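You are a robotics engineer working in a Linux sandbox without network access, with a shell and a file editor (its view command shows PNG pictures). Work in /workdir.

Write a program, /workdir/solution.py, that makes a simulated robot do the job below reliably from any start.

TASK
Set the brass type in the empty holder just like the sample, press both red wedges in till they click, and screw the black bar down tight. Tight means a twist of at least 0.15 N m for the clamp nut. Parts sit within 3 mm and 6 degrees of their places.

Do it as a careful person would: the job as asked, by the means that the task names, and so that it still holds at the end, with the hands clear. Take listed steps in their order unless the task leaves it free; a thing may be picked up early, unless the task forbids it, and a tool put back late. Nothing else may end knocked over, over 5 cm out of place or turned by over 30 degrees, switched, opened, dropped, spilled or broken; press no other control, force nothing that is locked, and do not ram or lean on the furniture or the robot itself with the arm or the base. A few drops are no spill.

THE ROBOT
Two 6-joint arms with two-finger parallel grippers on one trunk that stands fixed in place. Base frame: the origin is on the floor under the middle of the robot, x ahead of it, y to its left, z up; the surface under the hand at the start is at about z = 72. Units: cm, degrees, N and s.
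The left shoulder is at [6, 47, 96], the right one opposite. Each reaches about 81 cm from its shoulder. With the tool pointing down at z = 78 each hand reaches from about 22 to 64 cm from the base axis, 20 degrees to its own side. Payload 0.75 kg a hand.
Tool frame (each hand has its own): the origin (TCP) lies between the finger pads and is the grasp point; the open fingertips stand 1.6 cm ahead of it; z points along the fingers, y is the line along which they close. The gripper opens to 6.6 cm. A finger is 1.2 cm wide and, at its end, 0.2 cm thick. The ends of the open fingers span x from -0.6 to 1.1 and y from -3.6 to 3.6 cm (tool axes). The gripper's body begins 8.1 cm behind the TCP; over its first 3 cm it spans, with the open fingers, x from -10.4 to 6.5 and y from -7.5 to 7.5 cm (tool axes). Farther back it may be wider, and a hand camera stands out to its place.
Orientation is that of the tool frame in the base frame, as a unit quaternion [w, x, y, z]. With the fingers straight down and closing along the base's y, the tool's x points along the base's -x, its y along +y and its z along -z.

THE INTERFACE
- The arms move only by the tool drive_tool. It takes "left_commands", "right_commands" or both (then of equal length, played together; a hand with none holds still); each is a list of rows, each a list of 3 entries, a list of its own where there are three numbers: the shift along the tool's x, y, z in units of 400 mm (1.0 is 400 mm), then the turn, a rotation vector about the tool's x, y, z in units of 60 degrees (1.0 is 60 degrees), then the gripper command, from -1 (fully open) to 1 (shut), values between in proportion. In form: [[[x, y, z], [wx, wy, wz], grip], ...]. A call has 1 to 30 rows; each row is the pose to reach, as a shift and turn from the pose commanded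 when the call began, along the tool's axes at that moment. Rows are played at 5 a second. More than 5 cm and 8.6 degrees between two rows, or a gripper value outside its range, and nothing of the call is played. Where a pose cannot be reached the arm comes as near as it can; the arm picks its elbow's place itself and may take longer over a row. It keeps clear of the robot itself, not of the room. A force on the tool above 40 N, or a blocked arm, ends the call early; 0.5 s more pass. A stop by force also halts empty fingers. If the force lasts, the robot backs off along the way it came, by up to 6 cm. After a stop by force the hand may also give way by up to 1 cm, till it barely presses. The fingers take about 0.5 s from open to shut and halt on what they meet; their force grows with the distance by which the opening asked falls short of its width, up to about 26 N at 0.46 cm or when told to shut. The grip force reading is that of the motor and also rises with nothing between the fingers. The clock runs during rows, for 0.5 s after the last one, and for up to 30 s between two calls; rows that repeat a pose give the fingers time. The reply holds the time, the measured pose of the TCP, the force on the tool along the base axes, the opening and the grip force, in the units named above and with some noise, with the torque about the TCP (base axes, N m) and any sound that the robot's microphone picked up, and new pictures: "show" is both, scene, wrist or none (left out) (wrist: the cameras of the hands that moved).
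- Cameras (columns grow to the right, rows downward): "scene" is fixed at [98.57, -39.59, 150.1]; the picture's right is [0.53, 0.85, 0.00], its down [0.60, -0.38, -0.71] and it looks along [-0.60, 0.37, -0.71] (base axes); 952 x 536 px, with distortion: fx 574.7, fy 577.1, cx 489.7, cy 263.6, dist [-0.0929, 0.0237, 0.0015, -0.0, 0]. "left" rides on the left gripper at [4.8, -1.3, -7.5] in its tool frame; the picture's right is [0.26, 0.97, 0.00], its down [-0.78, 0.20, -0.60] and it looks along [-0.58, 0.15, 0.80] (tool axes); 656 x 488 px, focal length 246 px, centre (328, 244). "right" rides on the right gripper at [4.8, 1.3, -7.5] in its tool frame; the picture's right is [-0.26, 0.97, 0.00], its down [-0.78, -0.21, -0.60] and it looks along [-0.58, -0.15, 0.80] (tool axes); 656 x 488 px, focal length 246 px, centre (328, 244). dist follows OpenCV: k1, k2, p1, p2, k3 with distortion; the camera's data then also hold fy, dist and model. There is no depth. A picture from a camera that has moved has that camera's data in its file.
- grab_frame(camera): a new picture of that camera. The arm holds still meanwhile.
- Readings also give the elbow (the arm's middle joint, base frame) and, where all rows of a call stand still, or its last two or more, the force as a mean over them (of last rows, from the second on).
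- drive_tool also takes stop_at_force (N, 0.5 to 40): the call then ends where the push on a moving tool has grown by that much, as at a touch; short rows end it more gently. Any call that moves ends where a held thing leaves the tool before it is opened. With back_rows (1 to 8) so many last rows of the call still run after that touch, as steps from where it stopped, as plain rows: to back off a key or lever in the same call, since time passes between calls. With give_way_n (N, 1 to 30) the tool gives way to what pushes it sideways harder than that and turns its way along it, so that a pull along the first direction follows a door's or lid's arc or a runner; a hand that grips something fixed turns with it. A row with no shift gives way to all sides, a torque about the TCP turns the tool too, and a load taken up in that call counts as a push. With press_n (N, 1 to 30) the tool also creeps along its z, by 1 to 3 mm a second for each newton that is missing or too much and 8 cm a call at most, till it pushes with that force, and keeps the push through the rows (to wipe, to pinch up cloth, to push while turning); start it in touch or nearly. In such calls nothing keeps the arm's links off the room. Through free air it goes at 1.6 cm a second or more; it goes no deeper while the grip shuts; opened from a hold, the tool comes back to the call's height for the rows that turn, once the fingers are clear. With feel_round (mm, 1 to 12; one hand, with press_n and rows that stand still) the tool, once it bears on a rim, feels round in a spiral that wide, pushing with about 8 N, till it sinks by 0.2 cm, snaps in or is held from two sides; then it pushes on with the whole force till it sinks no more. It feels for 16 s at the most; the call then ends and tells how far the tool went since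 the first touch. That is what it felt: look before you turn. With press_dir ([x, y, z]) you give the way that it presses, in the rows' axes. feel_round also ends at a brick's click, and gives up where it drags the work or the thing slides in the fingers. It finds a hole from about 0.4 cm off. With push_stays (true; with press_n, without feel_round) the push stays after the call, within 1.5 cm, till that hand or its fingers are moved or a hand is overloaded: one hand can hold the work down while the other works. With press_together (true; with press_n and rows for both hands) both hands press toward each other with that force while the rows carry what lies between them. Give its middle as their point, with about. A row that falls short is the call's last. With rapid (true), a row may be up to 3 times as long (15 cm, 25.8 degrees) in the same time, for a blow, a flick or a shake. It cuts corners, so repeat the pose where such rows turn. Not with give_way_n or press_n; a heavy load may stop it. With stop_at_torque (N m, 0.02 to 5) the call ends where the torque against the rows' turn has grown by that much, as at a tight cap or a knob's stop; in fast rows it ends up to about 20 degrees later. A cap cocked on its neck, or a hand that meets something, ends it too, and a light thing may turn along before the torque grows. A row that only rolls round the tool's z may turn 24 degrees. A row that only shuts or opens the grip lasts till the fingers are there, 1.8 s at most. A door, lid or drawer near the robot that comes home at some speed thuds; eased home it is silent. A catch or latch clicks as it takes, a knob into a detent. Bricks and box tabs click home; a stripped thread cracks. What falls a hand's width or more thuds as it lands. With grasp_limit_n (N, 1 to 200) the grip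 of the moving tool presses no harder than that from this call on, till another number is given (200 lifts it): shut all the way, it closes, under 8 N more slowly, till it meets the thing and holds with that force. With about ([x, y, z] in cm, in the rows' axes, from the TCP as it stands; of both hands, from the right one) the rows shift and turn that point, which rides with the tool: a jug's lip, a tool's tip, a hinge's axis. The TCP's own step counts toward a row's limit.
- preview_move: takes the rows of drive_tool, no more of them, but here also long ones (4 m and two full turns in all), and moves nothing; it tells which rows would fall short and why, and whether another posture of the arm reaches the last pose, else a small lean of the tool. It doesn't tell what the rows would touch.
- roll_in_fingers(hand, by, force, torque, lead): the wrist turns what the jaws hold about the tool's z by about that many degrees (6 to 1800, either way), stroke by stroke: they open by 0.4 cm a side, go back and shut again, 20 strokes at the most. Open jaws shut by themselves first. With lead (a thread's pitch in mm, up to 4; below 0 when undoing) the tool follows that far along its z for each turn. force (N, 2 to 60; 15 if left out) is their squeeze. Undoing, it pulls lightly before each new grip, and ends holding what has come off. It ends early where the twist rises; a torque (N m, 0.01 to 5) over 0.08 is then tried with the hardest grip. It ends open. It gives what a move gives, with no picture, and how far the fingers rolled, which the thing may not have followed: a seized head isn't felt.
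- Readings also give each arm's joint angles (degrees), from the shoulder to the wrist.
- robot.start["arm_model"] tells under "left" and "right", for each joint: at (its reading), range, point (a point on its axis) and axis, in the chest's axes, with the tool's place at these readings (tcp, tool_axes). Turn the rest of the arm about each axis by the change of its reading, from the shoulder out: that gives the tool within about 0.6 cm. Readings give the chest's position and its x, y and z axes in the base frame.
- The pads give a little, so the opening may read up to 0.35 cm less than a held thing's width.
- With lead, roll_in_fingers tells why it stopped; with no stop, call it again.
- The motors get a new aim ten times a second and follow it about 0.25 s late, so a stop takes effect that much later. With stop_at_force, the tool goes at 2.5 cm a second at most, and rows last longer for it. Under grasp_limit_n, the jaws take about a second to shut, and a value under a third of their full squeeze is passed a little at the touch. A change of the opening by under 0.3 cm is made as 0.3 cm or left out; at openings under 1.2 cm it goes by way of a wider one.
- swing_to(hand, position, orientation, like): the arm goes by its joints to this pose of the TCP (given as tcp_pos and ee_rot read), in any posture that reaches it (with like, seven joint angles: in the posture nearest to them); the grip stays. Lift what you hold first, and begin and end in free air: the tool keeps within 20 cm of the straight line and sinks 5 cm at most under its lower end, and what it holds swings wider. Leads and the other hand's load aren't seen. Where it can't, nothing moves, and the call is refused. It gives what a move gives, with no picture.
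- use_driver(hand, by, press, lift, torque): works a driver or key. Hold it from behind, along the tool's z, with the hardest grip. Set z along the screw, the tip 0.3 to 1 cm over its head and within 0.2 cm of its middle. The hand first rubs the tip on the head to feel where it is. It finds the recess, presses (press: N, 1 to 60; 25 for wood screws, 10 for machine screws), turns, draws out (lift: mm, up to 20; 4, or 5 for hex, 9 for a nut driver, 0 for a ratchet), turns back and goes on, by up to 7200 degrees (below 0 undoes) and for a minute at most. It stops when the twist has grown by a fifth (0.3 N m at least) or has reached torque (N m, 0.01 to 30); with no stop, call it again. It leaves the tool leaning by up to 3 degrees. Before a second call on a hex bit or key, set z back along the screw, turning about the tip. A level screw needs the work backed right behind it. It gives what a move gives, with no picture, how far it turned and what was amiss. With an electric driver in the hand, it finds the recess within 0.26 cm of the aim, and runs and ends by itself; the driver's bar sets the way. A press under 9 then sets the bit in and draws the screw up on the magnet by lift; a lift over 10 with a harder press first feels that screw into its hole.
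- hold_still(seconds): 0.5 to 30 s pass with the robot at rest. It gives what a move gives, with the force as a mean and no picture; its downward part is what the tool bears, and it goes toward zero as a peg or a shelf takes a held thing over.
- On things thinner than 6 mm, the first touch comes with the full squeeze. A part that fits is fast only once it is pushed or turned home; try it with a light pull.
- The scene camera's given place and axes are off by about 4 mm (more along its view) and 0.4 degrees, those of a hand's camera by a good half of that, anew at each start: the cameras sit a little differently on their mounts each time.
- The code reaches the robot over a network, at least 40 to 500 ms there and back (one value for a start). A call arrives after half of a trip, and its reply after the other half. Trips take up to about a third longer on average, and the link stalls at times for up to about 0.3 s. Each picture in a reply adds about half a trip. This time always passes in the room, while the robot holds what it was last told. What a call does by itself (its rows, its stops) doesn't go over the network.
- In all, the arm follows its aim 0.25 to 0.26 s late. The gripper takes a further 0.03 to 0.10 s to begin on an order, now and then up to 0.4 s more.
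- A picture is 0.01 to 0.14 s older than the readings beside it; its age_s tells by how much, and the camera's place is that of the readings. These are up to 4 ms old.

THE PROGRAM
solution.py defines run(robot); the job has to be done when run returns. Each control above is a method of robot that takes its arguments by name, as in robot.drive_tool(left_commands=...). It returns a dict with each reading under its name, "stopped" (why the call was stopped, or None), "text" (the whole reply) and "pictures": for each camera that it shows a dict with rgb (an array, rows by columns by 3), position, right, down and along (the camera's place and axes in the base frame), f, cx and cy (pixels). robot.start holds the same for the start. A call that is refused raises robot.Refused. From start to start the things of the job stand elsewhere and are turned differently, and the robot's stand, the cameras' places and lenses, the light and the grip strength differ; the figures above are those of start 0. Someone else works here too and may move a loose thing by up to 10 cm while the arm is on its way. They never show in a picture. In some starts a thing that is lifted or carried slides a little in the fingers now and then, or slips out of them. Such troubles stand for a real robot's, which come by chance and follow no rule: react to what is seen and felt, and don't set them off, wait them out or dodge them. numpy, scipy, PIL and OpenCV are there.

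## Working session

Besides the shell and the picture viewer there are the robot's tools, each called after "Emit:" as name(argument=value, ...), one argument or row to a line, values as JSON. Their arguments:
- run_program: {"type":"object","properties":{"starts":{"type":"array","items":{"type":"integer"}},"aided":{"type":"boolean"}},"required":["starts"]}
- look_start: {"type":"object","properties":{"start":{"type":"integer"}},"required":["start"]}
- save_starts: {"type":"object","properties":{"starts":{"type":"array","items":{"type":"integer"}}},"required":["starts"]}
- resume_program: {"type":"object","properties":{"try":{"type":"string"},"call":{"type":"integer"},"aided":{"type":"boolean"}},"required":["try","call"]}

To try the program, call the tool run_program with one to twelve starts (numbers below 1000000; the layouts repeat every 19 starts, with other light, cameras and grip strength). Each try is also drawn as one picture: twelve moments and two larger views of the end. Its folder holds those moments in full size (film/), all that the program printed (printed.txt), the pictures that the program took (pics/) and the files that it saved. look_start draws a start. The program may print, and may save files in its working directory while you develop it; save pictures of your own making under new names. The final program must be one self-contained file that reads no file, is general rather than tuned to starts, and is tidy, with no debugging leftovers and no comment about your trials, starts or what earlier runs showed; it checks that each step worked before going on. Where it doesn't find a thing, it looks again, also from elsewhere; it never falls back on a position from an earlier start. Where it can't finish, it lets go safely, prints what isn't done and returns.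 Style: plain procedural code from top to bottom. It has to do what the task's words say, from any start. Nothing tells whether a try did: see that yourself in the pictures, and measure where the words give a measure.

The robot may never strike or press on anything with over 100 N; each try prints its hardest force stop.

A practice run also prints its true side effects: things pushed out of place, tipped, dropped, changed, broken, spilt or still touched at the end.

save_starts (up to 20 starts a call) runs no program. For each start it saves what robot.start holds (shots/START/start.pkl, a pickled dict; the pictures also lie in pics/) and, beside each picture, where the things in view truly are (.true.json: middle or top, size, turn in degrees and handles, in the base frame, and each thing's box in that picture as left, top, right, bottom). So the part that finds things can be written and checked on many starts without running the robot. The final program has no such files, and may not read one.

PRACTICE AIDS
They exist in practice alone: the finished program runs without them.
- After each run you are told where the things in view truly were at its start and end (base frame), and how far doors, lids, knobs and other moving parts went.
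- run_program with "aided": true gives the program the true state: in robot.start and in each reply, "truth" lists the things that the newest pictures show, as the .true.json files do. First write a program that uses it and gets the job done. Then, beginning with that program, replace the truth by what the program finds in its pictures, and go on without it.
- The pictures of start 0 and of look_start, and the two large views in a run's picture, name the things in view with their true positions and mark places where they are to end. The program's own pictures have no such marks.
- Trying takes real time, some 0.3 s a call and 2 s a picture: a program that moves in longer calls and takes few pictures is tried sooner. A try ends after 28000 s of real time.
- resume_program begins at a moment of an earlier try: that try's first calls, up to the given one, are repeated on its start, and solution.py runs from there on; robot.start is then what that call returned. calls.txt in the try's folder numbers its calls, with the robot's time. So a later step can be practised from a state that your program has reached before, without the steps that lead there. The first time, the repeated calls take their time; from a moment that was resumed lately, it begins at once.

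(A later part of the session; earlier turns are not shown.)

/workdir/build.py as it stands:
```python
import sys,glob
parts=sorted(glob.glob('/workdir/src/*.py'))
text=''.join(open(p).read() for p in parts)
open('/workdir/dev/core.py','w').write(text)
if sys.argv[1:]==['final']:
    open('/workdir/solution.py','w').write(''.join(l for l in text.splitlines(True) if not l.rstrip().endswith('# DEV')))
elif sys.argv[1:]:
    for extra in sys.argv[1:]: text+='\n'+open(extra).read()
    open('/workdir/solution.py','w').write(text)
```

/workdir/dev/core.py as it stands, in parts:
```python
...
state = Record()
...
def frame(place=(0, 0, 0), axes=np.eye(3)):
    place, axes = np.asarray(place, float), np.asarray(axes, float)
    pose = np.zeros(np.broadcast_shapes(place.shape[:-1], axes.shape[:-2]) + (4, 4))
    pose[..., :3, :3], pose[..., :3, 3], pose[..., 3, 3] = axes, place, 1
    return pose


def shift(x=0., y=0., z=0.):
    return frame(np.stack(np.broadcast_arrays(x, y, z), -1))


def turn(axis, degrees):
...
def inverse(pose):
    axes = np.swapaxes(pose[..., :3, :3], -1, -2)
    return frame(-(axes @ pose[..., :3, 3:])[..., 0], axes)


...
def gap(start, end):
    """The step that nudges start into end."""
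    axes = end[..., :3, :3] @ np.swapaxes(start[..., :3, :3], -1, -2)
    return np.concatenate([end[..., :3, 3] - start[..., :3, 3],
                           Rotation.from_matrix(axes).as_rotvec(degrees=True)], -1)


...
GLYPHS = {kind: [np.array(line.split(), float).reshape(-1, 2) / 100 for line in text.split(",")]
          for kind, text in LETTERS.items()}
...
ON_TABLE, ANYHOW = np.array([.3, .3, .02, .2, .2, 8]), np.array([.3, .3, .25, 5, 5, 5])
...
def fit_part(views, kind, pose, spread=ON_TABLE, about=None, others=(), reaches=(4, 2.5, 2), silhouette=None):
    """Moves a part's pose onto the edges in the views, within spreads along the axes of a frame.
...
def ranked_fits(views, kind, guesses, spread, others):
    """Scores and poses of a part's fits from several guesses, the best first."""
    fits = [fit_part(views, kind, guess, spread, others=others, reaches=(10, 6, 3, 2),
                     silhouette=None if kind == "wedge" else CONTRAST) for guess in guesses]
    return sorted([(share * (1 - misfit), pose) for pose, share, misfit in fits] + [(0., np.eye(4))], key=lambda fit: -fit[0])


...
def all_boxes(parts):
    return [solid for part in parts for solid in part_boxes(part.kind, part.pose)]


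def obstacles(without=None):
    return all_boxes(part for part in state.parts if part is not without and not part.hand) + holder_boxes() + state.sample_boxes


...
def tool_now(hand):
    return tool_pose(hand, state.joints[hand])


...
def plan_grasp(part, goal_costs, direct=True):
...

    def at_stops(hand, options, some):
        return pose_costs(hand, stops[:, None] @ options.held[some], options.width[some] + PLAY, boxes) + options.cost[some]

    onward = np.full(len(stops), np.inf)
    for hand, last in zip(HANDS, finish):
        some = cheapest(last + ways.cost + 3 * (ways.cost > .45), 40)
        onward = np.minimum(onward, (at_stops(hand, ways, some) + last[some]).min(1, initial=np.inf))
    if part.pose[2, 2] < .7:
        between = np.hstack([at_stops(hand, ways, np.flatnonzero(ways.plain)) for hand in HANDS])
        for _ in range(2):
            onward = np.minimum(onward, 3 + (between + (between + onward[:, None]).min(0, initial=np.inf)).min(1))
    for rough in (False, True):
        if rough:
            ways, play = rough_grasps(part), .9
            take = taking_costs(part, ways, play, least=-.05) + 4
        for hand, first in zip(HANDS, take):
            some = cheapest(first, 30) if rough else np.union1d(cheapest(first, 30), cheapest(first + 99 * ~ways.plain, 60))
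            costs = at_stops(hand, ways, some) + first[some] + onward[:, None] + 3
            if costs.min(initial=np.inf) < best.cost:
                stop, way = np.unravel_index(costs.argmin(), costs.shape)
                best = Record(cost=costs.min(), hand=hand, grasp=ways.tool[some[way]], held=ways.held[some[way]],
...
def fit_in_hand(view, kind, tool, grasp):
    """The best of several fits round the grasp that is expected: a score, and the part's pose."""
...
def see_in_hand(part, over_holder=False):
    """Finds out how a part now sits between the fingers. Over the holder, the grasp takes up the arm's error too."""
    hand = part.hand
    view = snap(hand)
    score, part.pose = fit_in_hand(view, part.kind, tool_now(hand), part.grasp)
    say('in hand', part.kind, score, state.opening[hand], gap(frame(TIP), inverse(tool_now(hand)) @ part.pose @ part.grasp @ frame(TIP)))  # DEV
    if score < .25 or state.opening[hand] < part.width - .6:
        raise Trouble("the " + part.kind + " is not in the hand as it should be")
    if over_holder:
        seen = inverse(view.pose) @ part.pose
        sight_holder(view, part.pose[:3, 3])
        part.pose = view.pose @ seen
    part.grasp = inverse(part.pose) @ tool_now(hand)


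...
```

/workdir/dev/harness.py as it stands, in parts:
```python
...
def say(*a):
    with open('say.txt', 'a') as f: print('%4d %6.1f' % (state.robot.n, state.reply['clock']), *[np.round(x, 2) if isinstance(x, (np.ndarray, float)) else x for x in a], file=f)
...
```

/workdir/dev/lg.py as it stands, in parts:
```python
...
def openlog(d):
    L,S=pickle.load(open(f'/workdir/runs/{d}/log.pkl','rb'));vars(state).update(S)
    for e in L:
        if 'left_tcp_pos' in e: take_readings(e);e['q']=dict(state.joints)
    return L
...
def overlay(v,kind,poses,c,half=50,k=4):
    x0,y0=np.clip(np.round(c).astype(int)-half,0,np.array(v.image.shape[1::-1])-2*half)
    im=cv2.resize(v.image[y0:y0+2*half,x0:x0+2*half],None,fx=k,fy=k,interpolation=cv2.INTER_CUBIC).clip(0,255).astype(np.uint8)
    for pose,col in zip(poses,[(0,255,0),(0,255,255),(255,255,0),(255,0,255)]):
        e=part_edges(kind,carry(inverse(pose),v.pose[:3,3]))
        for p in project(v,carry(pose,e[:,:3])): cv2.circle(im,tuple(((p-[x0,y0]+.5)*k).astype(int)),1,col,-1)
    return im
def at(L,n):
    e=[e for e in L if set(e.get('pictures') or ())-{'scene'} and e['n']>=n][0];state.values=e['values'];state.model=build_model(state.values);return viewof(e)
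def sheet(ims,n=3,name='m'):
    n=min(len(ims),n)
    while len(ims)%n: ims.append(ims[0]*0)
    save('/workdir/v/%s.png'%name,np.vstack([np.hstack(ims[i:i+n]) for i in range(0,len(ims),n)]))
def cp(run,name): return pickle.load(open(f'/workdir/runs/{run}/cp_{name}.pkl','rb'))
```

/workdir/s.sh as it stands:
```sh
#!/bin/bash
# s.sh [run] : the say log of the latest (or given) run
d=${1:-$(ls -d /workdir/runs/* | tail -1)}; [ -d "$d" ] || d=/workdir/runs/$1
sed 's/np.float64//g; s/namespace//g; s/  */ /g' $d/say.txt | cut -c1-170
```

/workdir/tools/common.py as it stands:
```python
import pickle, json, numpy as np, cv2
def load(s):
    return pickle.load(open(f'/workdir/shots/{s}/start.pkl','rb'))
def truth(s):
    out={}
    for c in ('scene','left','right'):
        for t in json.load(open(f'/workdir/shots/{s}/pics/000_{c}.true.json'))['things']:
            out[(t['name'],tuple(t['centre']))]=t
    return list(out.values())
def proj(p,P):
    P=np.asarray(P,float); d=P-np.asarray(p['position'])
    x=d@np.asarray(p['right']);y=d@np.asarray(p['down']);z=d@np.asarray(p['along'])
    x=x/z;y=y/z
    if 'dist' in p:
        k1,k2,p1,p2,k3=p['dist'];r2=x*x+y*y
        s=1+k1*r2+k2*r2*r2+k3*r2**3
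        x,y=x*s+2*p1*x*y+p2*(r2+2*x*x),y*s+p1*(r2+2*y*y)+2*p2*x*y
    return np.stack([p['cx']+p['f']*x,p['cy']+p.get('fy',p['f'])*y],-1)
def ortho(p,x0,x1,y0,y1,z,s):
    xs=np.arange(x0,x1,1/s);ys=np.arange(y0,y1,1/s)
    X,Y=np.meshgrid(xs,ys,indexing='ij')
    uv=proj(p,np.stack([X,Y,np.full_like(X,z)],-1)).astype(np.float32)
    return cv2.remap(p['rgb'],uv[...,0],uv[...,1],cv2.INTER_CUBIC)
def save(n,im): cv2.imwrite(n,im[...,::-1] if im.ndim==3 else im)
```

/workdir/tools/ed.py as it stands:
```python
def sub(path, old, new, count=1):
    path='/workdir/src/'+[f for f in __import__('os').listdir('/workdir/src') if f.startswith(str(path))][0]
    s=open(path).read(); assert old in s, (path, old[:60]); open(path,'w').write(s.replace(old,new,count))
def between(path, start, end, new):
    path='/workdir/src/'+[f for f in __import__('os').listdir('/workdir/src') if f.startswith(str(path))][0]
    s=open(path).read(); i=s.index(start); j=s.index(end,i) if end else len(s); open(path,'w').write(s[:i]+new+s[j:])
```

```bash
cd /workdir; cat > dev/t64.py <<'E'
from lg import *
L=openlog('037_start13')
ims=[]
for n in (221,223,496,505):
    v=at(L,n); ims.append(v.image.clip(0,255).astype(np.uint8)[:400,100:556])
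sheet(ims,2)
E
cd dev; python t64.py; cd ..; ./s.sh 037_start13 | awk '$1>=207 && $1<=226' | cut -c1-150;  cat src/50* | sed -n 1,135p
```

```text
 207 456.9 TROUBLE stopped in row 6 (right hand): the held thing left the tool; the commanded pose is now the measured one
 209 459.3 missing P
 218 485.7 stray P [-7. 11. 2.] 0.49 [ -9.17 9.7 0.87 -110.77 -24.56 -115.71] -0.08
 220 498.8 holder 0.95 [-0. 0.01 -0. -0.02 0.07 0.02]
 220 498.8 rows in doubt
 220 498.8 plan P left 21.64 [ -9.17 9.7 0.87 -110.77 -24.56 -115.71] tilt 16.13 w 2.0 [-13. 13.55 0.95 69.28 -69.28 69.28]
 224 511.2 settled 0 [-0.02 -0.1 0.14 -0.12]
 226 514.2 TROUBLE the fingers missed the P


# ---------------------------------------------------------------- the parts

# A part's frame lies in the middle of its underside, as it stands in the holder. A type's x is its width.
WIDTH = {"K": 2.1, "E": 1.8, "P": 1.9, "S": 2., "W": 2.7, "A": 2.3, "R": 2.2, "M": 2.4, "flower": 2.5, "wedge": 1.6}
FOOT_HALF, FOOT_TOP, BODY_HALF, BODY_TOP, GLYPH_TOP = 1.4, .6, 1., 3.1, 3.27
WEDGE_HALF, WEDGE_TOP = 1.05, 2.4
BAR_LENGTH, BAR_HALF, BAR_TOP, BORE = 22.8, 1.35, 1., .36
KNOB_RADIUS, KNOB_FACE, KNOB_TOP = .8, .71, 2.4
NUT_RADIUS, NUT_FACE, NUT_TOP = 1.08, 1.01, 1.3
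LETTERS = {  # Outlines of the mirrored letters in tenths of a mm, with the metal on their left.
    "E": "-67 -77 67 -77 67 77 -61 77 -61 51 31 51 31 15 -55 15 -55 -12 31 -12 31 -49 -67 -49",
    "K": "-82 -77 -39 -77 19 -8 41 -24 41 -77 79 -77 79 77 41 77 41 10 -34 77 -77 77 -7 12",
    "M": "-98 -77 -61 -77 -60 35 -16 -77 17 -77 60 35 61 -77 98 -77 98 77 43 77 0 -35 -43 77 -98 77",
    "W": "-66 -77 -25 -77 0 33 26 -77 67 -77 110 77 73 77 47 -40 20 77 -20 77 -47 -40 -73 77 -110 77",
    "A": "-93 -77 -52 -77 -35 -39 35 -39 52 -77 93 -77 25 77 -25 77, 0 48 25 -12 -25 -12",
    "P": "35 -77 71 -77 71 77 -14 77 -42 72 -60 60 -70 44 -72 20 -60 -5 -44 -17 -24 -23 35 -23,"
         "35 50 35 3 -14 3 -27 9 -33 22 -31 35 -24 45 -10 50",
    "R": "-85 -77 -42 -77 0 -19 46 -19 46 -77 83 -77 83 77 -16 77 -48 72 -67 59 -78 38 -76 18 -62 -3 -40 -14,"
         "46 51 46 8 -16 8 -30 12 -39 22 -39 38 -30 47 -16 51",
    "S": "-58 66 -70 50 -71 40 -38 36 -22 51 9 54 23 50 30 42 30 34 23 26 13 22 -39 12 -59 4 -75 -14 -77 -32 -73 -49 "
         "-54 -67 -24 -77 8 -78 34 -74 59 -62 76 -42 75 -32 42 -28 29 -43 14 -50 -12 -51 -32 -45 -39 -37 -39 -28 "
         "-26 -17 32 -4 57 7 68 24 69 42 63 57 42 72 14 78 -10 79 -34 76"}
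GLYPHS = {kind: [np.array(line.split(), float).reshape(-1, 2) / 100 for line in text.split(",")]
          for kind, text in LETTERS.items()}
GLYPHS["flower"] = [circle(*petal, .275, 12)[:, :2] for petal in circle(0, 0, 0, .575, 6)] + [circle(0, 0, 0, .2, 12)[:, :2]]
SOLIDS = {kind: [((-WIDTH[kind] / 2, -FOOT_HALF, 0), (WIDTH[kind] / 2, FOOT_HALF, FOOT_TOP)),
                 ((-WIDTH[kind] / 2, -BODY_HALF, 0), (WIDTH[kind] / 2, BODY_HALF, BODY_TOP))] for kind in GLYPHS}
SOLIDS["wedge"] = [((-WIDTH["wedge"] / 2, -WEDGE_HALF, 0), (WIDTH["wedge"] / 2, WEDGE_HALF, WEDGE_TOP))]
SOLIDS["nut"] = [((-NUT_RADIUS, -NUT_RADIUS, 0), (NUT_RADIUS, NUT_RADIUS, NUT_TOP))]
SOLIDS["bar"] = [((-BAR_LENGTH / 2, -BAR_HALF, 0), (BAR_LENGTH / 2, BAR_HALF, BAR_TOP)),
                 ((-KNOB_RADIUS, -KNOB_RADIUS, 0), (KNOB_RADIUS, KNOB_RADIUS, KNOB_TOP))]
BRASS, RED, BRIGHTER = (.5, .5, -1, STEP), (1, -.7, -.3, STEP), (.3, .5, .2, STEP)
CUBE = np.array(list(itertools.product((-1, 1), repeat=3)))
UPSIDE_DOWN = shift(z=WEDGE_TOP) @ turn(1, 180)
ON_TABLE, ANYHOW = np.array([.3, .3, .02, .2, .2, 8]), np.array([.3, .3, .25, 5, 5, 5])


def part_boxes(kind, pose):
    return [box(pose, *span) for span in SOLIDS[kind]]


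def part_corners(kind):
    return np.array([corner for span in SOLIDS[kind] for corner in itertools.product(*zip(*span))])


def centre_of(kind):
    return np.array([0, 0, SOLIDS[kind][-1][1][2] / 2])


@functools.cache
def glyph_edges(kind):
    return np.vstack([edge_points(np.c_[line, np.full(len(line), GLYPH_TOP)], BRIGHTER, .12) for line in GLYPHS[kind]])


def part_edges(kind, eye, silhouette=None, plain=False):
    """The edges of a part that show from an eye in the part's frame; if plain, those of its bare shape."""
    if kind == "holder":
        return holder_edges(eye)
    if kind == "wedge":
        half = [(.63, 0), (.79, .45), (.79, WEDGE_TOP)]
        upright = turn(0, 90)
        return carry_edges(upright, prism_edges(half + [(-x, z) for x, z in half[::-1]], -WEDGE_HALF, WEDGE_HALF,
                                                carry(inverse(upright), eye), silhouette or RED, .08))
    if kind == "nut":
        face = NUT_TOP * (eye[2] > NUT_TOP / 2)
        bore = edge_points(circle(0, 0, face, BORE, 30)[::-1 if face else 1], BRIGHTER)
        if eye[2] - NUT_TOP > .6 * size(eye[:2]) and not plain:
            return np.vstack([edge_points(circle(0, 0, NUT_TOP, NUT_FACE, 60), CONTRAST), bore])
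        return np.vstack([prism_edges(circle(0, 0, 0, NUT_RADIUS - .03, 48), 0, NUT_TOP, eye, CONTRAST), bore])
    if kind == "bar":
        slab = prism_edges(rectangle(-BAR_LENGTH / 2, BAR_LENGTH / 2, -BAR_HALF, BAR_HALF, 0), 0, BAR_TOP, eye, CONTRAST, .3)
        return np.vstack([slab[~behind(eye, slab[:, :3], part_boxes(kind, np.eye(4))[1:])],
                          edge_points(circle(0, 0, KNOB_TOP, KNOB_FACE, 40), (.8, .8, .4, STEP))]
                         + [edge_points(circle(x, 0, BAR_TOP, BORE)[::-1], BRIGHTER) for x in (-STUD_Y, STUD_Y)])
    half = [(FOOT_HALF, 0), (FOOT_HALF, FOOT_TOP), (BODY_HALF, FOOT_TOP), (BODY_HALF, BODY_TOP)]
    sideways = turn(2, 90) @ turn(0, 90)
    edges = carry_edges(sideways, prism_edges(half + [(-y, z) for y, z in half[::-1]], -WIDTH[kind] / 2, WIDTH[kind] / 2,
                                              carry(inverse(sideways), eye), silhouette or BRASS))
    edges = edges[~behind(eye, edges[:, :3], part_boxes(kind, np.eye(4)))]
    if eye[2] - GLYPH_TOP > .3 * size(eye[:2]) and not plain:
        edges = np.vstack([edges[edges[:, 2] < BODY_TOP - .01], glyph_edges(kind)])
    return edges


def fit_part(views, kind, pose, spread=ON_TABLE, about=None, others=(), reaches=(4, 2.5, 2), silhouette=None):
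    """Moves a part's pose onto the edges in the views, within spreads along the axes of a frame.

    Gives the pose, the share of its visible edges that were found, and how far off they lie.
    """
    about = frame(pose[:3, 3]) if about is None else about
    local, step, spread = inverse(about) @ pose, np.zeros(6), np.array(spread)
    for reach in reaches:
        sights, shown = [], 0
        for view in views:
            eye = view.pose[:3, 3]
            edges = part_edges(kind, carry(inverse(pose), eye), silhouette)
            points = carry(pose, edges[:, :3])
            edges = edges[in_sight(view, project(view, points)) & ~behind(eye, points, others, .05)]
            if len(edges):
                found, normal, strength = find_edges(view, pose, edges, reach)
                sights.append((view, edges[strength > 9, :3], found[strength > 9], normal[strength > 9]))
                shown += len(edges)
        if shown < 20:
            return pose, 0., 1.

        def misses(change):
            moved = about @ nudged(np.eye(4), (step + change) * spread) @ local
            return np.concatenate([((project(view, carry(moved, points)) - found) * normal).sum(1)
                                   for view, points, found, normal in sights])

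        for tolerance in (reach / 2, reach / 4, reach / 4):
            miss, slope = slopes(misses, 6)
            weight = .5 / (1 + (miss / tolerance)**2)
            step = step - np.linalg.solve(slope.T @ (slope * weight[:, None]) + np.eye(6), slope.T @ (weight * miss) + step)
        pose = about @ nudged(np.eye(4), step * spread) @ local
    return pose, (abs(miss) < 1).sum() / shown, float((miss**2).clip(0, 1).sum() / (len(miss) + 1e-6))


def ranked_fits(views, kind, guesses, spread, others):
    """Scores and poses of a part's fits from several guesses, the best first."""
    fits = [fit_part(views, kind, guess, spread, others=others, reaches=(10, 6, 3, 2),
                     silhouette=None if kind == "wedge" else CONTRAST) for guess in guesses]
    return sorted([(share * (1 - misfit), pose) for pose, share, misfit in fits] + [(0., np.eye(4))], key=lambda fit: -fit[0])


@functools.cache
def face_drawing(kind):
    drawing = np.zeros((161, 161), np.uint8)
    lines = GLYPHS.get(kind) or [circle(0, 0, 0, radius)[:, :2] for radius in (NUT_FACE, BORE)]
    cv2.fillPoly(drawing, [((line * 50 + 80) * 16).astype(np.int32) for line in lines], 255, cv2.LINE_AA, 4)
    return cv2.GaussianBlur(drawing.astype(np.float32), (0, 0), 3)
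```

View /workdir/v/m.png

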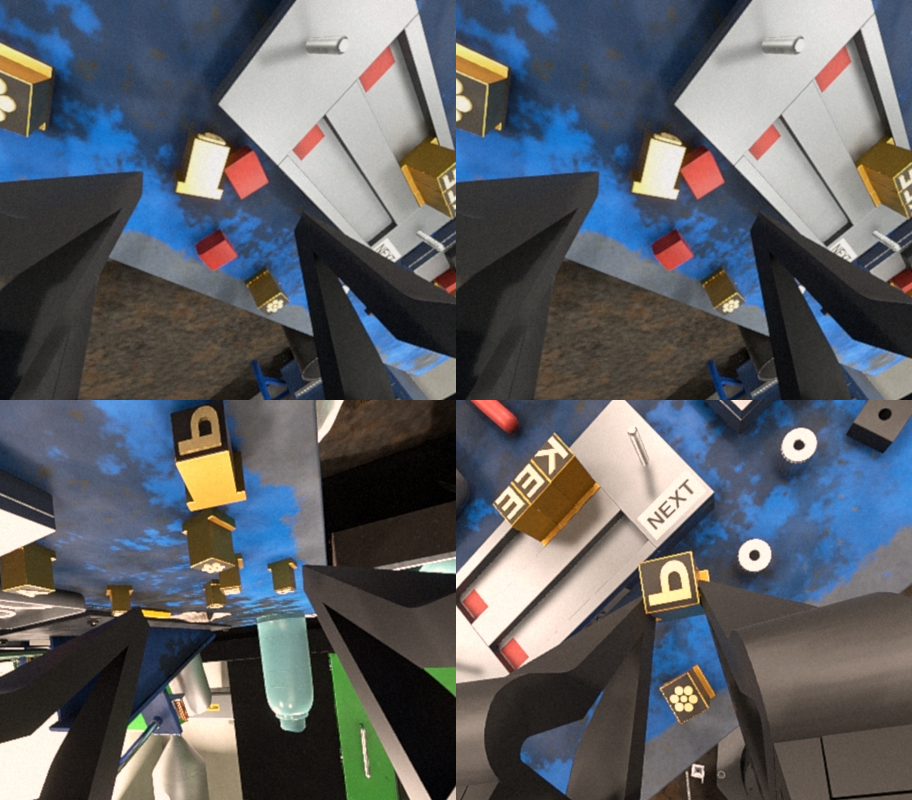

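```bash
cd /workdir/tools; python - <<'E'
from ed import *
sub(70,"""    if part.pose[2, 2] < .7:
        between =""","""    if part.pose[2, 2] < .7:
        onward[(stops[:, 2, 2] < .7) & (part.kind != "wedge")] = np.inf
        between =""")
sub(70,"""    for rough in (False, True):
        if rough:""","""    if part.pose[2, 2] < .7:
        onward[abs(gap(part.pose, stops) / (2, 2, 2, 12, 12, 12)).max(1) < 1] = np.inf
    for rough in (False, True):
        if rough:""")
sub(70,"""    say('in hand'""","""    if score < .5 and part.kind in GLYPHS and not over_holder:
        other, pose = fit_in_hand(view, part.kind, tool_now(hand), turn(2, 180) @ part.grasp)
        score, part.pose = (other, pose @ turn(2, 180)) if other > score else (score, part.pose)
    say('in hand'""")
E
cd ..; cat src/10*; sed -n 262,381p src/50*
```

```text
"""Sets the brass type like the sample, wedges both rows and screws the bar down.

Lengths are in cm and angles in degrees. Poses are 4 x 4 matrices in the holder's frame: its origin
lies on the table under the holder's middle, y runs along the channels toward the wedges, z is up.
"""
import functools
import itertools
from collections import Counter
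from types import SimpleNamespace as Record

import cv2
import numpy as np
from scipy.spatial.transform import Rotation

state = Record()


class Trouble(Exception):
    """A step did not work out."""


# ---------------------------------------------------------------- poses

def frame(place=(0, 0, 0), axes=np.eye(3)):
    place, axes = np.asarray(place, float), np.asarray(axes, float)
    pose = np.zeros(np.broadcast_shapes(place.shape[:-1], axes.shape[:-2]) + (4, 4))
    pose[..., :3, :3], pose[..., :3, 3], pose[..., 3, 3] = axes, place, 1
    return pose


def shift(x=0., y=0., z=0.):
    return frame(np.stack(np.broadcast_arrays(x, y, z), -1))


def turn(axis, degrees):
    angle = np.radians(degrees)
    pose = np.zeros(np.shape(angle) + (4, 4))
    i, j = (axis + 1) % 3, (axis + 2) % 3
    pose[..., axis, axis] = pose[..., 3, 3] = 1
    pose[..., i, i] = pose[..., j, j] = np.cos(angle)
    pose[..., j, i] = np.sin(angle)
    pose[..., i, j] = -np.sin(angle)
    return pose


def inverse(pose):
    axes = np.swapaxes(pose[..., :3, :3], -1, -2)
    return frame(-(axes @ pose[..., :3, 3:])[..., 0], axes)


def carry(pose, points):
    return np.asarray(points, float) @ pose[:3, :3].T + pose[:3, 3]


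def nudged(pose, step):
    """The pose shifted by step[:3] and turned about its own origin by step[3:], in fixed axes."""
    step = np.array(step, float)
    axes = Rotation.from_rotvec(step[..., 3:], degrees=True).as_matrix() @ pose[..., :3, :3]
    return frame(pose[..., :3, 3] + step[..., :3], axes)


def gap(start, end):
    """The step that nudges start into end."""
    axes = end[..., :3, :3] @ np.swapaxes(start[..., :3, :3], -1, -2)
    return np.concatenate([end[..., :3, 3] - start[..., :3, 3],
                           Rotation.from_matrix(axes).as_rotvec(degrees=True)], -1)


def size(vector):
    return np.linalg.norm(vector, axis=-1)


def unit(vector):
    return vector / (size(vector)[..., None] + 1e-9)


def slopes(function, count):
    """A function's value at zero and its derivatives there, along a new last axis."""
    value = function(np.zeros(count))
    return value, np.stack([(function(1e-4 * way) - value) / 1e-4 for way in np.eye(count)], -1)

            finds.append(find)
    return finds


def straight_edges(view, count=12):
    """For each of some directions, how many pixels away the nearest straight edge of that direction lies."""
    image, (y, x) = np.log(view.image + 30), np.mgrid[-9:10, -9:10]
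    rows, columns = np.indices(image.shape[:2])
    strengths, crests = [], []
    for angle in np.arange(count) * np.pi / count:
        across, along = y * np.cos(angle) - x * np.sin(angle), x * np.cos(angle) + y * np.sin(angle)
        kernel = across * np.exp(-across**2 / 2 - along**2 / 32)
        strength = np.sqrt((cv2.filter2D(image, -1, np.float32(kernel / kernel.clip(0).sum()))**2).sum(-1))
        beside = [sample(strength, np.dstack([columns - side * np.sin(angle), rows + side * np.cos(angle)])) for side in (-1, 1)]
        strengths.append(strength)
        crests.append(strength >= np.maximum(*beside))
    edges = np.array(crests) & (strengths > np.maximum(.25, .85 * np.max(strengths, 0)))
    return np.array([cv2.distanceTransform(np.uint8(~found), cv2.DIST_L2, 3) for found in edges])


@functools.cache
def outlines(kind, count=36):
    """Directions all round a part's middle; for each, some points of the edges that show from there, and their length."""
    ways = unit(np.random.default_rng(0).normal(size=(400, 3)))
    shown = [part_edges(kind, centre_of(kind) + 16 * way, plain=True) for way in ways]
    edges = np.float32([rows[np.linspace(0, len(rows) - 1, count).astype(int), :6] for rows in shown])
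    lengths = np.array([size(np.cross(rows[:, 3:6], way)).sum() for rows, way in zip(shown, ways)])
    return ways, edges[..., :3] - np.float32(centre_of(kind)), edges[..., 3:], lengths / lengths.mean()


def distinct(poses, step):
    """The first of each lot of poses that are alike."""
    cells = np.c_[poses[:, :3, 3], 2 * poses[:, :3, 2], 2 * abs(poses[:, :3, 0])] // step
    return poses[np.sort(np.unique(cells, axis=0, return_index=True)[1])]


def drop_poses(kind, poses, boxes):
    """Raises or lowers poses of a part's middle till the part touches the table or the boxes."""
    origin, ground = poses[:, :3, 3].mean(0), np.zeros((481, 481), np.float32)
    for corners in sorted((carry(pose, CUBE * half) for pose, half in boxes), key=lambda corners: corners[:, 2].max()):
        cv2.fillConvexPoly(ground, cv2.convexHull(np.int32((corners - origin)[:, :2] * 10 + 240.5)), corners[:, 2].max())
    skin = np.vstack([np.linspace(a, b, int(size(a - b) / .8) + 2) for a, b in itertools.combinations(part_corners(kind), 2) if (a != b).sum() == 1])
    spots = np.float32(np.unique(skin, axis=0) - centre_of(kind)) @ np.float32(np.swapaxes(poses[:, :3, :3], 1, 2)) + np.float32(poses[:, None, :3, 3])
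    poses[:, 2, 3] += (sample(cv2.erode(ground, np.ones((5, 5))), (spots - origin)[..., :2] * 10 + 240) - spots[..., 2]).max(1)
    return poses


def locate_stray(views, kind, place, parts, holder):
    """The score and the pose of a part that has come to rest anyhow near a place, on the table or on other things.

    Many poses are dropped there, and those that fit the pictures' edges and colours best are varied further.
    """
    ways, points, directions, lengths = outlines(kind)
    corners, random, maps = np.float32(part_corners(kind) - centre_of(kind)), state.random, []
    for view in views:
        red, _, blue = cv2.split(view.image)
        hidden = covered(view, parts)
        colour = cv2.GaussianBlur((tint(view, kind) - np.float32(blue > 1.25 * red + 10)) * (1 - hidden), (0, 0), 2)
        shade = np.pad(np.where(view.hidden, 99, hidden * STUD_TOP - 1)[1:-1, 1:-1], 1, constant_values=99)
        maps.append((straight_edges(view) * size(view.pose[:3, 3] - place) / view.focal[0], colour, shade))

    def rate(poses, slack):
        axes, places = np.float32(np.swapaxes(poses[:, :3, :3], 1, 2)), np.float32(poses[:, None, :3, 3])
        scores = -.04 * poses[:, 2, 3]
        for view, (distances, colour, shade) in zip(views, maps):
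            way = (((view.pose[:3, 3] - places) @ poses[:, :3, :3])[:, 0] @ ways.T).argmax(1)
            spots = points[way] @ axes + places
            pixels = project(view, spots)
            along = project(view, spots + .1 * directions[way] @ axes) - pixels
            slant = np.rint(np.arctan2(along[..., 1], along[..., 0]) / np.pi * len(distances)).astype(int) % len(distances)
            x, y = np.moveaxis(pixels.round().clip(0, np.array(shade.shape[::-1]) - 1).astype(int), -1, 0)
            fit = (np.exp(-(distances[slant, y, x] / slack)**2) - .3) * (spots[..., 2] > shade[y, x])
            scores += fit.mean(1) * lengths[way] + .3 * sample(colour, project(view, .6 * corners @ axes + places)).mean(1)
        return scores / len(views)

    def varied(poses, scatter):
        swing = np.degrees(1 / np.sqrt((corners**2).sum(1).max() - (corners**2).max(0)))
        steps = random.normal(0, scatter, (len(poses), 6)) * np.r_[1, 1, 1, swing]
        return drop_poses(kind, poses @ nudged(np.eye(4), steps), parts + holder)

    rests = np.array(resting_poses(kind) + [turn(0, 180)])[:1 if kind == "bar" else 6, :3, :3]
    lots = [varied(frame(place + random.normal(0, 1.3, (24000, 3))) @ turn(2, random.uniform(0, 360, 24000))
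                   @ frame(axes=random.choice(rests, 24000)), scatter) for scatter in (0, 0, .45, .45, .9, .9)]
    poses, scores = np.vstack(lots), np.hstack([rate(lot, .4) for lot in lots])
    for scatter, slack in ((.3, .3), (.2, .22), (.12, .16), (.08, .12)):
        poses = varied(np.repeat(distinct(poses[np.argsort(-scores)[:4000]], 2 * scatter)[:500], 40, 0), scatter)
        scores = rate(poses, slack)
    poses = distinct(poses[np.argsort(-scores)[:2000]], .5)[:12]
    return scores.max(), ranked_fits(views, kind, poses @ frame(-centre_of(kind)), ANYHOW, parts + holder)[0][1]


def which_way_up(view, pose, others=()):
    """Points along a wedge toward its plain end, the longer the clearer the bevel shows."""
    fits = [fit_part([view], "wedge", pose @ flip, ON_TABLE * [1, 1, 3, 2, 2, 1], others=others, reaches=(2.5, 2))
            for flip in (np.eye(4), UPSIDE_DOWN)]
    return pose[:3, 2] * np.clip(fits[1][2] - fits[0][2], -.2, .2) * (max(fits[0][1], fits[1][1]) > .8)


def spot_bar(view, zone, others=()):
    """Finds the bar, a dark grey strip on the blue table."""
    places = grid(zone[0] - 13, zone[1] + 13, zone[2] - 13, zone[3] + 13, BAR_TOP, 1 / 3)
    pixels = project(view, places)
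    shows = in_sight(view, pixels) & ~behind(view.pose[:3, 3], places.reshape(-1, 3), others).reshape(places.shape[:2])
    shows &= size(places - view.pose[:3, 3]) < 2.5 * view.pose[2, 3]
    grey = np.float32(np.where(shows, sample(tint(view, "bar"), pixels) - .4, 0))
    scores, yaws = [], range(0, 180, 2)
    for yaw in yaws:
        x, y, _ = np.moveaxis(abs(carry(turn(2, -yaw), grid(-13, 13, -13, 13, 0, 1 / 3))), -1, 0)
        inside, around = (x < BAR_LENGTH / 2) & (y < BAR_HALF), (x < BAR_LENGTH / 2 + 1.4) & (y < BAR_HALF + 1.4)
        pattern = inside / inside.sum() - (around & ~inside) / (around & ~inside).sum()
        scores.append(cv2.matchTemplate(grey, np.float32(pattern), cv2.TM_CCORR))
    scores, places = np.array(scores), places[39:-39, 39:-39] * (1, 1, 0)
    for _ in range(6):
        k, i, j = np.unravel_index(scores.argmax(), scores.shape)
        pose, share, _ = fit_part([view], "bar", frame(places[i, j]) @ turn(2, yaws[k]), ON_TABLE * [3, 3, 1, 1, 1, 1],
                                  others=others, reaches=(8, 4, 2.5, 2))
        if share > .8 and scores.max() > .3:
            return [Record(kind="bar", pose=pose, share=share, match=share * scores.max())]
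        scores[:, size(places - places[i, j]) < 5] = 0
    return []
```

```bash
cd /workdir; ./s.sh 037_start17 | grep -v "holder\|cpu" | tail -32 | cut -c1-140; cat dev/drops.py; cat dev/mkstray.py | head -40
```

```text
 604 1199.4 settled 0 [ 0. -0.06 0.12 0.01]
 610 1211.7 TROUBLE dropped
 612 1214.3 missing bar
 614 1217.0 missing bar
 616 1221.4 missing bar
 624 1238.9 stray bar [-0.4 0.17 3. ] 0.17 [ -0.01 -0.31 4.29 -0.84 -0.44 -90.32] 0.17
 624 1238.9 missing bar
 626 1261.0 missing bar
 628 1266.3 missing bar
 630 1270.8 missing bar
 633 1279.8 missing bar
 635 1283.9 missing bar
 644 1310.2 stray bar [-0.4 0.17 3. ] 0.29 [-0.02 -0.31 4.36 0.03 0.05 90.1 ] 0.17
 644 1310.2 missing bar
 646 1331.3 missing bar
 649 1339.9 missing bar
 652 1348.3 missing bar
 655 1356.3 missing bar
 657 1361.2 missing bar
 666 1386.3 stray bar [-0.4 0.17 3. ] 0.11 [ -0.05 -0.29 4.34 -0.32 0.66 -89.76] 0.14
 666 1386.3 missing bar
 668 1406.0 missing bar
 670 1410.0 missing bar
 673 1423.1 missing bar
 675 1429.0 missing bar
 678 1440.7 missing bar
 688 1473.2 stray bar [-0.4 0.17 3. ] 0.21 [ 0.01 -0.26 4.3 -0.52 -0.14 89.89] 0.17
 688 1473.2 missing bar
 690 1496.5 missing bar
 692 1505.0 missing bar
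 695 1514.0 TROUBLE not to be found: bar
 695 1514.0 checkpoint end
DROP = dict(count=0, done=set(), rng=None)
def drop_now(hand, why):
    part = held_by(hand); state.asked[hand] = 6.
    move(hand, [nudged(tool_now(hand), np.r_[DROP['rng'].normal(0, .7, 2), 1.5, 0, 0, 0])], 20.); set_jaws(hand, 0., 3)
    inv = inverse(nudged(state.site, state.values[:6])); r = state.robot.grab_frame(camera='scene')
    name = {'wedge': 'wedge', 'nut': 'nut', 'bar': 'bar', 'flower': 'flower'}.get(part.kind, 'r %s type' % part.kind.lower())
    tip = carry(tool_now(hand), TIP)
    ts = sorted([t for t in r.get('truth', []) if name in t['name']], key=lambda t: size(carry(inv, t['centre']) - tip))[:1]
    say('DROP', why, part.kind, tip.round(1), *['%s y%d t%d' % (carry(inv, t['centre']).round(1), t['yaw'], t['tilt']) for t in ts])
    raise Trouble('dropped')
def wants(kind, why):
    key = (kind, sum(p.placed for p in state.parts))
    if key in DROP['done']: return False
    if DROP['rng'].uniform() < CHANCE[why] * (1 if kind in GLYPHS else 1.7): DROP['done'].add(key); return True
    return False
plain_travel, plain_see, plain_take = travel, see_in_hand, take
def take(part, plan):
    got = plain_take(part, plan)
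    if got and wants(part.kind, 'lift'):
        move(part.hand, [shift(z=-DROP['rng'].uniform(0, 2.5)) @ tool_now(part.hand)]); drop_now(part.hand, 'lift')
    return got
def travel(hand, goal):
    part = held_by(hand)
    if part and goal is not PARKED and wants(part.kind, 'travel'):
        t = DROP['rng'].uniform(.2, 1); plain_travel(hand, state.joints[hand] * (1 - t) + goal * t - [0, 4 * t * (1 - t) * 3, 0, 0, 0, 0]); drop_now(hand, 'travel')
    plain_travel(hand, goal)
def see_in_hand(part, over_holder=False):
    if over_holder and wants(part.kind, 'holder'):
        if part.kind not in ('bar', 'nut'): move(part.hand, [shift(z=-DROP['rng'].uniform(0, 3) * (part.kind != 'wedge')) @ tool_now(part.hand)])
        drop_now(part.hand, 'holder')
    plain_see(part, over_holder)
CHANCE = dict(lift=.25, travel=.07, holder=.07)
def main(robot):
    state.robot = robot
    get_bearings(robot)
    DROP['rng'] = np.random.default_rng(int(abs(robot.start['left_tcp_pos'][0] * 1000 + state.site[1, 3] * 100)))
    whole(robot, 0, 17)
from lg import *
import re,glob,os,sys
cases=[]
for run in sys.argv[1:]:
    L=openlog(run); final=list(state.parts); lines=open(f'/workdir/runs/{run}/say.txt').read().split('\n'); step=0
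    for l in lines:
        if 'checkpoint s' in l: step=l.split()[-1]
        m=re.match(r'\s*(\d+)\s+\S+ stray (\w+) \[(.*?)\]',l)
        if not m: continue
        n,kind,place=int(m.group(1)),m.group(2),np.array(m.group(3).split(),float)
        es=[e for e in L if e['n']<=n and set(e.get('pictures') or ())-{'scene'}][-3:]
        vs=[at(L,e['n']) for e in es]
        inv=inverse(nudged(state.site,state.values[:6]))
        name={'wedge':'wedge','nut':'nut','bar':'bar','flower':'flower'}.get(kind,'r %s type'%kind.lower())
        ts=[t for e in es for t in e.get('truth',[]) if name in t['name']]
        ts=[t for t in ts if size((carry(inv,t['centre'])-place)[:2])<3.2 and t['tilt']>5]
        if not ts: continue
        t=ts[-1]; c=carry(inv,t['centre'])
        alls=[carry(inv,t['centre']) for e in es for t in e.get('truth',[]) if t.get('tilt',0)<5 or 'wedge' in t['name']]
        parts=[p for p in cp(run,step)['parts'] if min(size(middle(p)-a) for a in alls)<.9 and size(middle(p)-c)>1]
        state.parts=parts; core.say=lambda *a:None
        for v in vs:
            if (abs(place[:2])<(HOLDER_X+2,HOLDER_Y+2)).all():
                pose,share,_=fit_part([v],'holder',np.eye(4),np.array([.25,.25,.2,.4,.4,.4]),frame(place),all_boxes(parts),(12,7,4,2))
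                if share>.8: v.pose=inverse(pose)@v.pose
            v.image=v.image.astype(np.uint8)
        cases.append(dict(run=run,n=n,kind=kind,place=place,views=vs,c=c,tilt=t['tilt'],yaw=t['yaw'],boxes=all_boxes(parts)+state.sample_boxes))
        print(len(cases)-1,run,n,kind,place,c,t['tilt'])
pickle.dump(cases,open('/workdir/dev/strays.pkl','wb'))
```

```bash
cd /workdir; python build.py; cat > dev/t65.py <<'E'
from lg import *
L=openlog('037_start17'); core.say=lambda *a:None
state.parts=cp('037_start17','s15')['parts'] if 1 else 0
state.parts=[p for p in state.parts if p.kind!='bar']
ims=[]
for N in (624,644,666,688):
    es=[e for e in L if e['n']<=N and set(e.get('pictures') or ())-{'scene'}][-3:]
    vs=[at(L,e['n']) for e in es]
    for v in vs:
        pose,share,_=fit_part([v],'holder',np.eye(4),np.array([.25,.25,.2,.4,.4,.4]),frame((0,0,3)),all_boxes(state.parts),(12,7,4,2))
        if share>.8: v.pose=inverse(pose)@v.pose
    g=shift(0,-.3,4.3)@turn(2,90)
    sc,p=ranked_fits(vs,'bar',[g],ANYHOW,obstacles())[0]
    print(N,sc,gap(g,p),[ '%.2f'%ranked_fits(vs,'bar',[shift(*d)@g@turn(2,a)],ANYHOW,obstacles())[0][0] for d,a in (((3,0,0),0),((0,0,0),40),((-5,3,-3),20),((0,4,0),0))])
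    if N<650: ims+=[overlay(v,'bar',[p],np.array([328,200]),200,1) for v in vs]
sheet(ims,3)
E
cd dev; python t65.py; cat ../src/90*
```

```text
624 0.6160650367609996 [ 0.   -0.04  0.06 -0.17  0.11 -0.15] ['0.13', '0.14', '0.05', '0.48']
644 0.47584821639039065 [-0.02 -0.02  0.06 -0.06  0.31  0.  ] ['0.14', '0.10', '0.02', '0.29']
666 0.4240008644775657 [-0.04 -0.05  0.07 -0.29  0.78 -0.15] ['0.19', '0.14', '0.03', '0.31']
688 0.5916493661284435 [-0.01 -0.01  0.02 -0.2   0.15 -0.12] ['0.10', '0.15', '0.09', '0.37']


# ---------------------------------------------------------------- the bar and its nuts

BAR_SEAT, NUT_SEAT, THREAD_START, PITCH = RIM, RIM + BAR_TOP + .06, 3.48, .1
TIGHT = .2


def ways_onto_studs(kind, y, hand, tools, widths):
    """Poses of the bar or a nut on the tips of the studs, and what each costs with each grasp.

    The part may swing between the jaws, most of all a bar that they hold a little askew; the arm needs room for that.
    """
    ways = shift(0, y, STUD_TOP) @ turn(2, np.arange(90, 450, 180 if kind == "bar" else 15))
    lowered = shift(z=-1.2) @ ways[:, None] @ tools
    swung = sum(pose_costs(hand, lowered @ frame(TIP) @ turn(1, swing) @ frame(-TIP), widths, [], 0).clip(0, 6) for swing in (-5, 5))
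    askew = 1.5 * (abs(abs(tools[:, 1, 1]) - .35) < .25) * (kind == "bar")
    return ways, pose_costs(hand, lowered, widths + .8, obstacles(), .05) + sight_costs(hand, lowered) + swung / 2 + askew


def slip_onto_studs(kind, y):
    """Lowers the bar or a nut, with a little slope, till a hole has gone onto a stud, and lets it go."""
    ways_for = functools.partial(ways_onto_studs, kind, y)
    part = fetch(kind, lambda *grasp: ways_for(*grasp)[1].min(0))
    hand, goal = part.hand, choose_way(part, ways_for, lambda way: way)
    holes = np.array([(-STUD_Y, 0, 0), (STUD_Y, 0, 0)] if kind == "bar" else [(0, 0, 0)])
    first = holes[carry(inverse(part.grasp @ MOUNT[hand]), holes)[:, 1].argmin()]
    sloped = goal @ frame(first) @ turn(1, 2.2 * np.sign(first[0])) @ frame(-first)
    say('first', carry(goal, first), 'askew', np.degrees(np.arcsin(abs(part.grasp[1, 1]))), joints_for(hand, sloped @ part.grasp))  # DEV
    for _ in range(8):
        move(hand, [shift(z=.6) @ sloped @ part.grasp], 6.)
        for height, tries in ((.4, 4), (.2, 2), (0, 2), (-.2, 1), (-.45, 1), (-.7, 1)):
            settle(hand, shift(z=height) @ sloped @ part.grasp, (.06, .06, .12, .6), carry(inverse(part.grasp), first), tries)
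        see_in_hand(part, over_holder=True)
        miss = carry(part.pose, holes) - carry(goal, holes)
        say('holes', *miss)  # DEV
        on = (miss[:, 2] < -.35) & (size(miss[:, :2]) < .3)
        if on.all():
            move(hand, [shift(z=THREAD_START - part.pose[2, 3]) @ tool_now(hand)] * 2, 3., [(0, 0, 0), (0, 0, -4)], rest=2)
        if on.any():
            ease(hand)
            let_go(part, .8)
            rise(hand)
            return part
    raise Trouble("the " + kind + " did not go onto the studs")


def set_bar():
    """Lays the bar over the studs. An end that stays on top of its stud is pushed across till it drops."""
    part = slip_onto_studs("bar", 0)
    part.pose = seat = shift(z=BAR_SEAT) @ turn(2, 90 * np.sign(part.pose[1, 0]))
    mishaps = [shift(z=z) @ seat @ turn(1, slope) for z, slope in ((.8, 0), (1.6, 0), (2.6, 0), (.8, -4), (.8, 4), (1.4, -7), (1.4, 7))]
    for tries_left in range(6, -1, -1):
        hand = look(grid(0, 0, -STUD_Y, STUD_Y, 3, 2)[0], np.ones(11), 18)[0].hand
        part.placed = inspect(part, hand, [seat], (.06, .06, .08, .3, .3, .3), mishaps)
        if part.placed:
            part.pose = seat
            return
        high_end = carry(part.pose, (STUD_Y * np.sign(part.pose[2, 0]), 0, 0))
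        say('high end', high_end)  # DEV
        if missing() or abs(part.pose[:2, 3]).max() > .8 or not tries_left:
            break
        if high_end[2] < STUD_TOP - .5:
            press(part, high_end * (1, .83, 1) + (0, 0, BAR_TOP), (4, 8))
        elif not shove(part, 180 * (high_end[0] > .05), abs(high_end[0]) + .4):
            break
    raise Trouble("the bar does not lie on its seat")


def plan_stroke(nut):
    """A hand, and its poses along the longest turn that it can give a nut whose underside is at z = 0."""
    best, boxes, y = (0, None, None), obstacles(nut), nut.pose[1, 3]
    for hand, tilt in itertools.product(HANDS, np.arange(-45, 46, 7.5)):
        tools = shift(0, y, .5) @ turn(2, -np.arange(0, 540, 7.5)) @ turn(1, 180 + tilt) @ frame(-TIP)
        low, high = (shift(z=level) @ tools for level in (NUT_SEAT, STUD_TOP))
        costs = np.maximum(*(pose_costs(hand, poses, 2 * NUT_RADIUS + 1, boxes, 0.) for poses in (low, high)))
        costs[1:][abs(np.diff(joints_for(hand, low), axis=0)).max(1) > 20] = np.inf
        for first, count in itertools.product(range(48), range(4, 22)):
            score = count / (count + 12) / (1 + costs[first:first + count + 1].max() / 6)
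            if score > best[0]:
                best = (score, hand, tools[first:first + count + 1])
    if not best[0]:
        raise Trouble("no hand can turn the nut")
    return best[1:]


def screw_nut(y):
    nut = next((part for part in state.parts if part.kind == "nut" and part.placed and part.pose[1, 3] == y), None)
    if not nut:
        nut = slip_onto_studs("nut", y)
        nut.placed, nut.pose = True, shift(0, y, THREAD_START)
    hand, stroke = plan_stroke(nut)
    say('stroke', hand, len(stroke), np.degrees(np.arccos(-stroke[0, 2, 2])))  # DEV
    state.asked[hand] = FULL_OPENING
    hover(hand, shift(z=nut.pose[2, 3]) @ stroke[0])
    look_down(hand, nut.pose[:3, 3])
    stops, turned = 0, 0.
    while stops < 2 and turned < 4500:
        tools = shift(z=nut.pose[2, 3]) @ stroke
        state.asked[hand] = 2 * NUT_RADIUS + 1
        reached = size(gap(tools, tool_now(hand))[:, 3:]).argmin()
        move(hand, list(tools[reached::-1]) if turned else [shift(z=2.) @ tools[0], tools[0]], 12.)
        settle(hand, tools[0], (.25, .25, .2, 9), tries=6)
        set_jaws(hand, 0)
        if abs(state.opening[hand] - 2 * NUT_RADIUS + .1) > .35:
            set_jaws(hand, 2 * NUT_RADIUS + 1)
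            raise Trouble("the fingers missed the nut")
        angles = 7.5 * np.arange(len(tools))
        whole = move(hand, list(shift(z=-PITCH * angles[1:] / 360) @ tools[1:]), 12., stop_at_torque=TIGHT)
        angle = max(angles[size(gap(tools, tool_now(hand))[:, 3:]).argmin()], 1.)
        say('turned', angle, turned, whole, state.opening[hand], carry(tool_now(hand), TIP), felt(hand)[1])  # DEV
        turned, stops = turned + angle, 0 if whole else stops + 1 if angle < 50 else 1
        nut.pose[2, 3] = max(nut.pose[2, 3] - PITCH * angle / 360, NUT_SEAT)
        set_jaws(hand, 2 * NUT_RADIUS + 1, 2)
    rise(hand)
    if stops < 2 or nut.pose[2, 3] > NUT_SEAT + .25:
        raise Trouble("the nut is not down tight")
```

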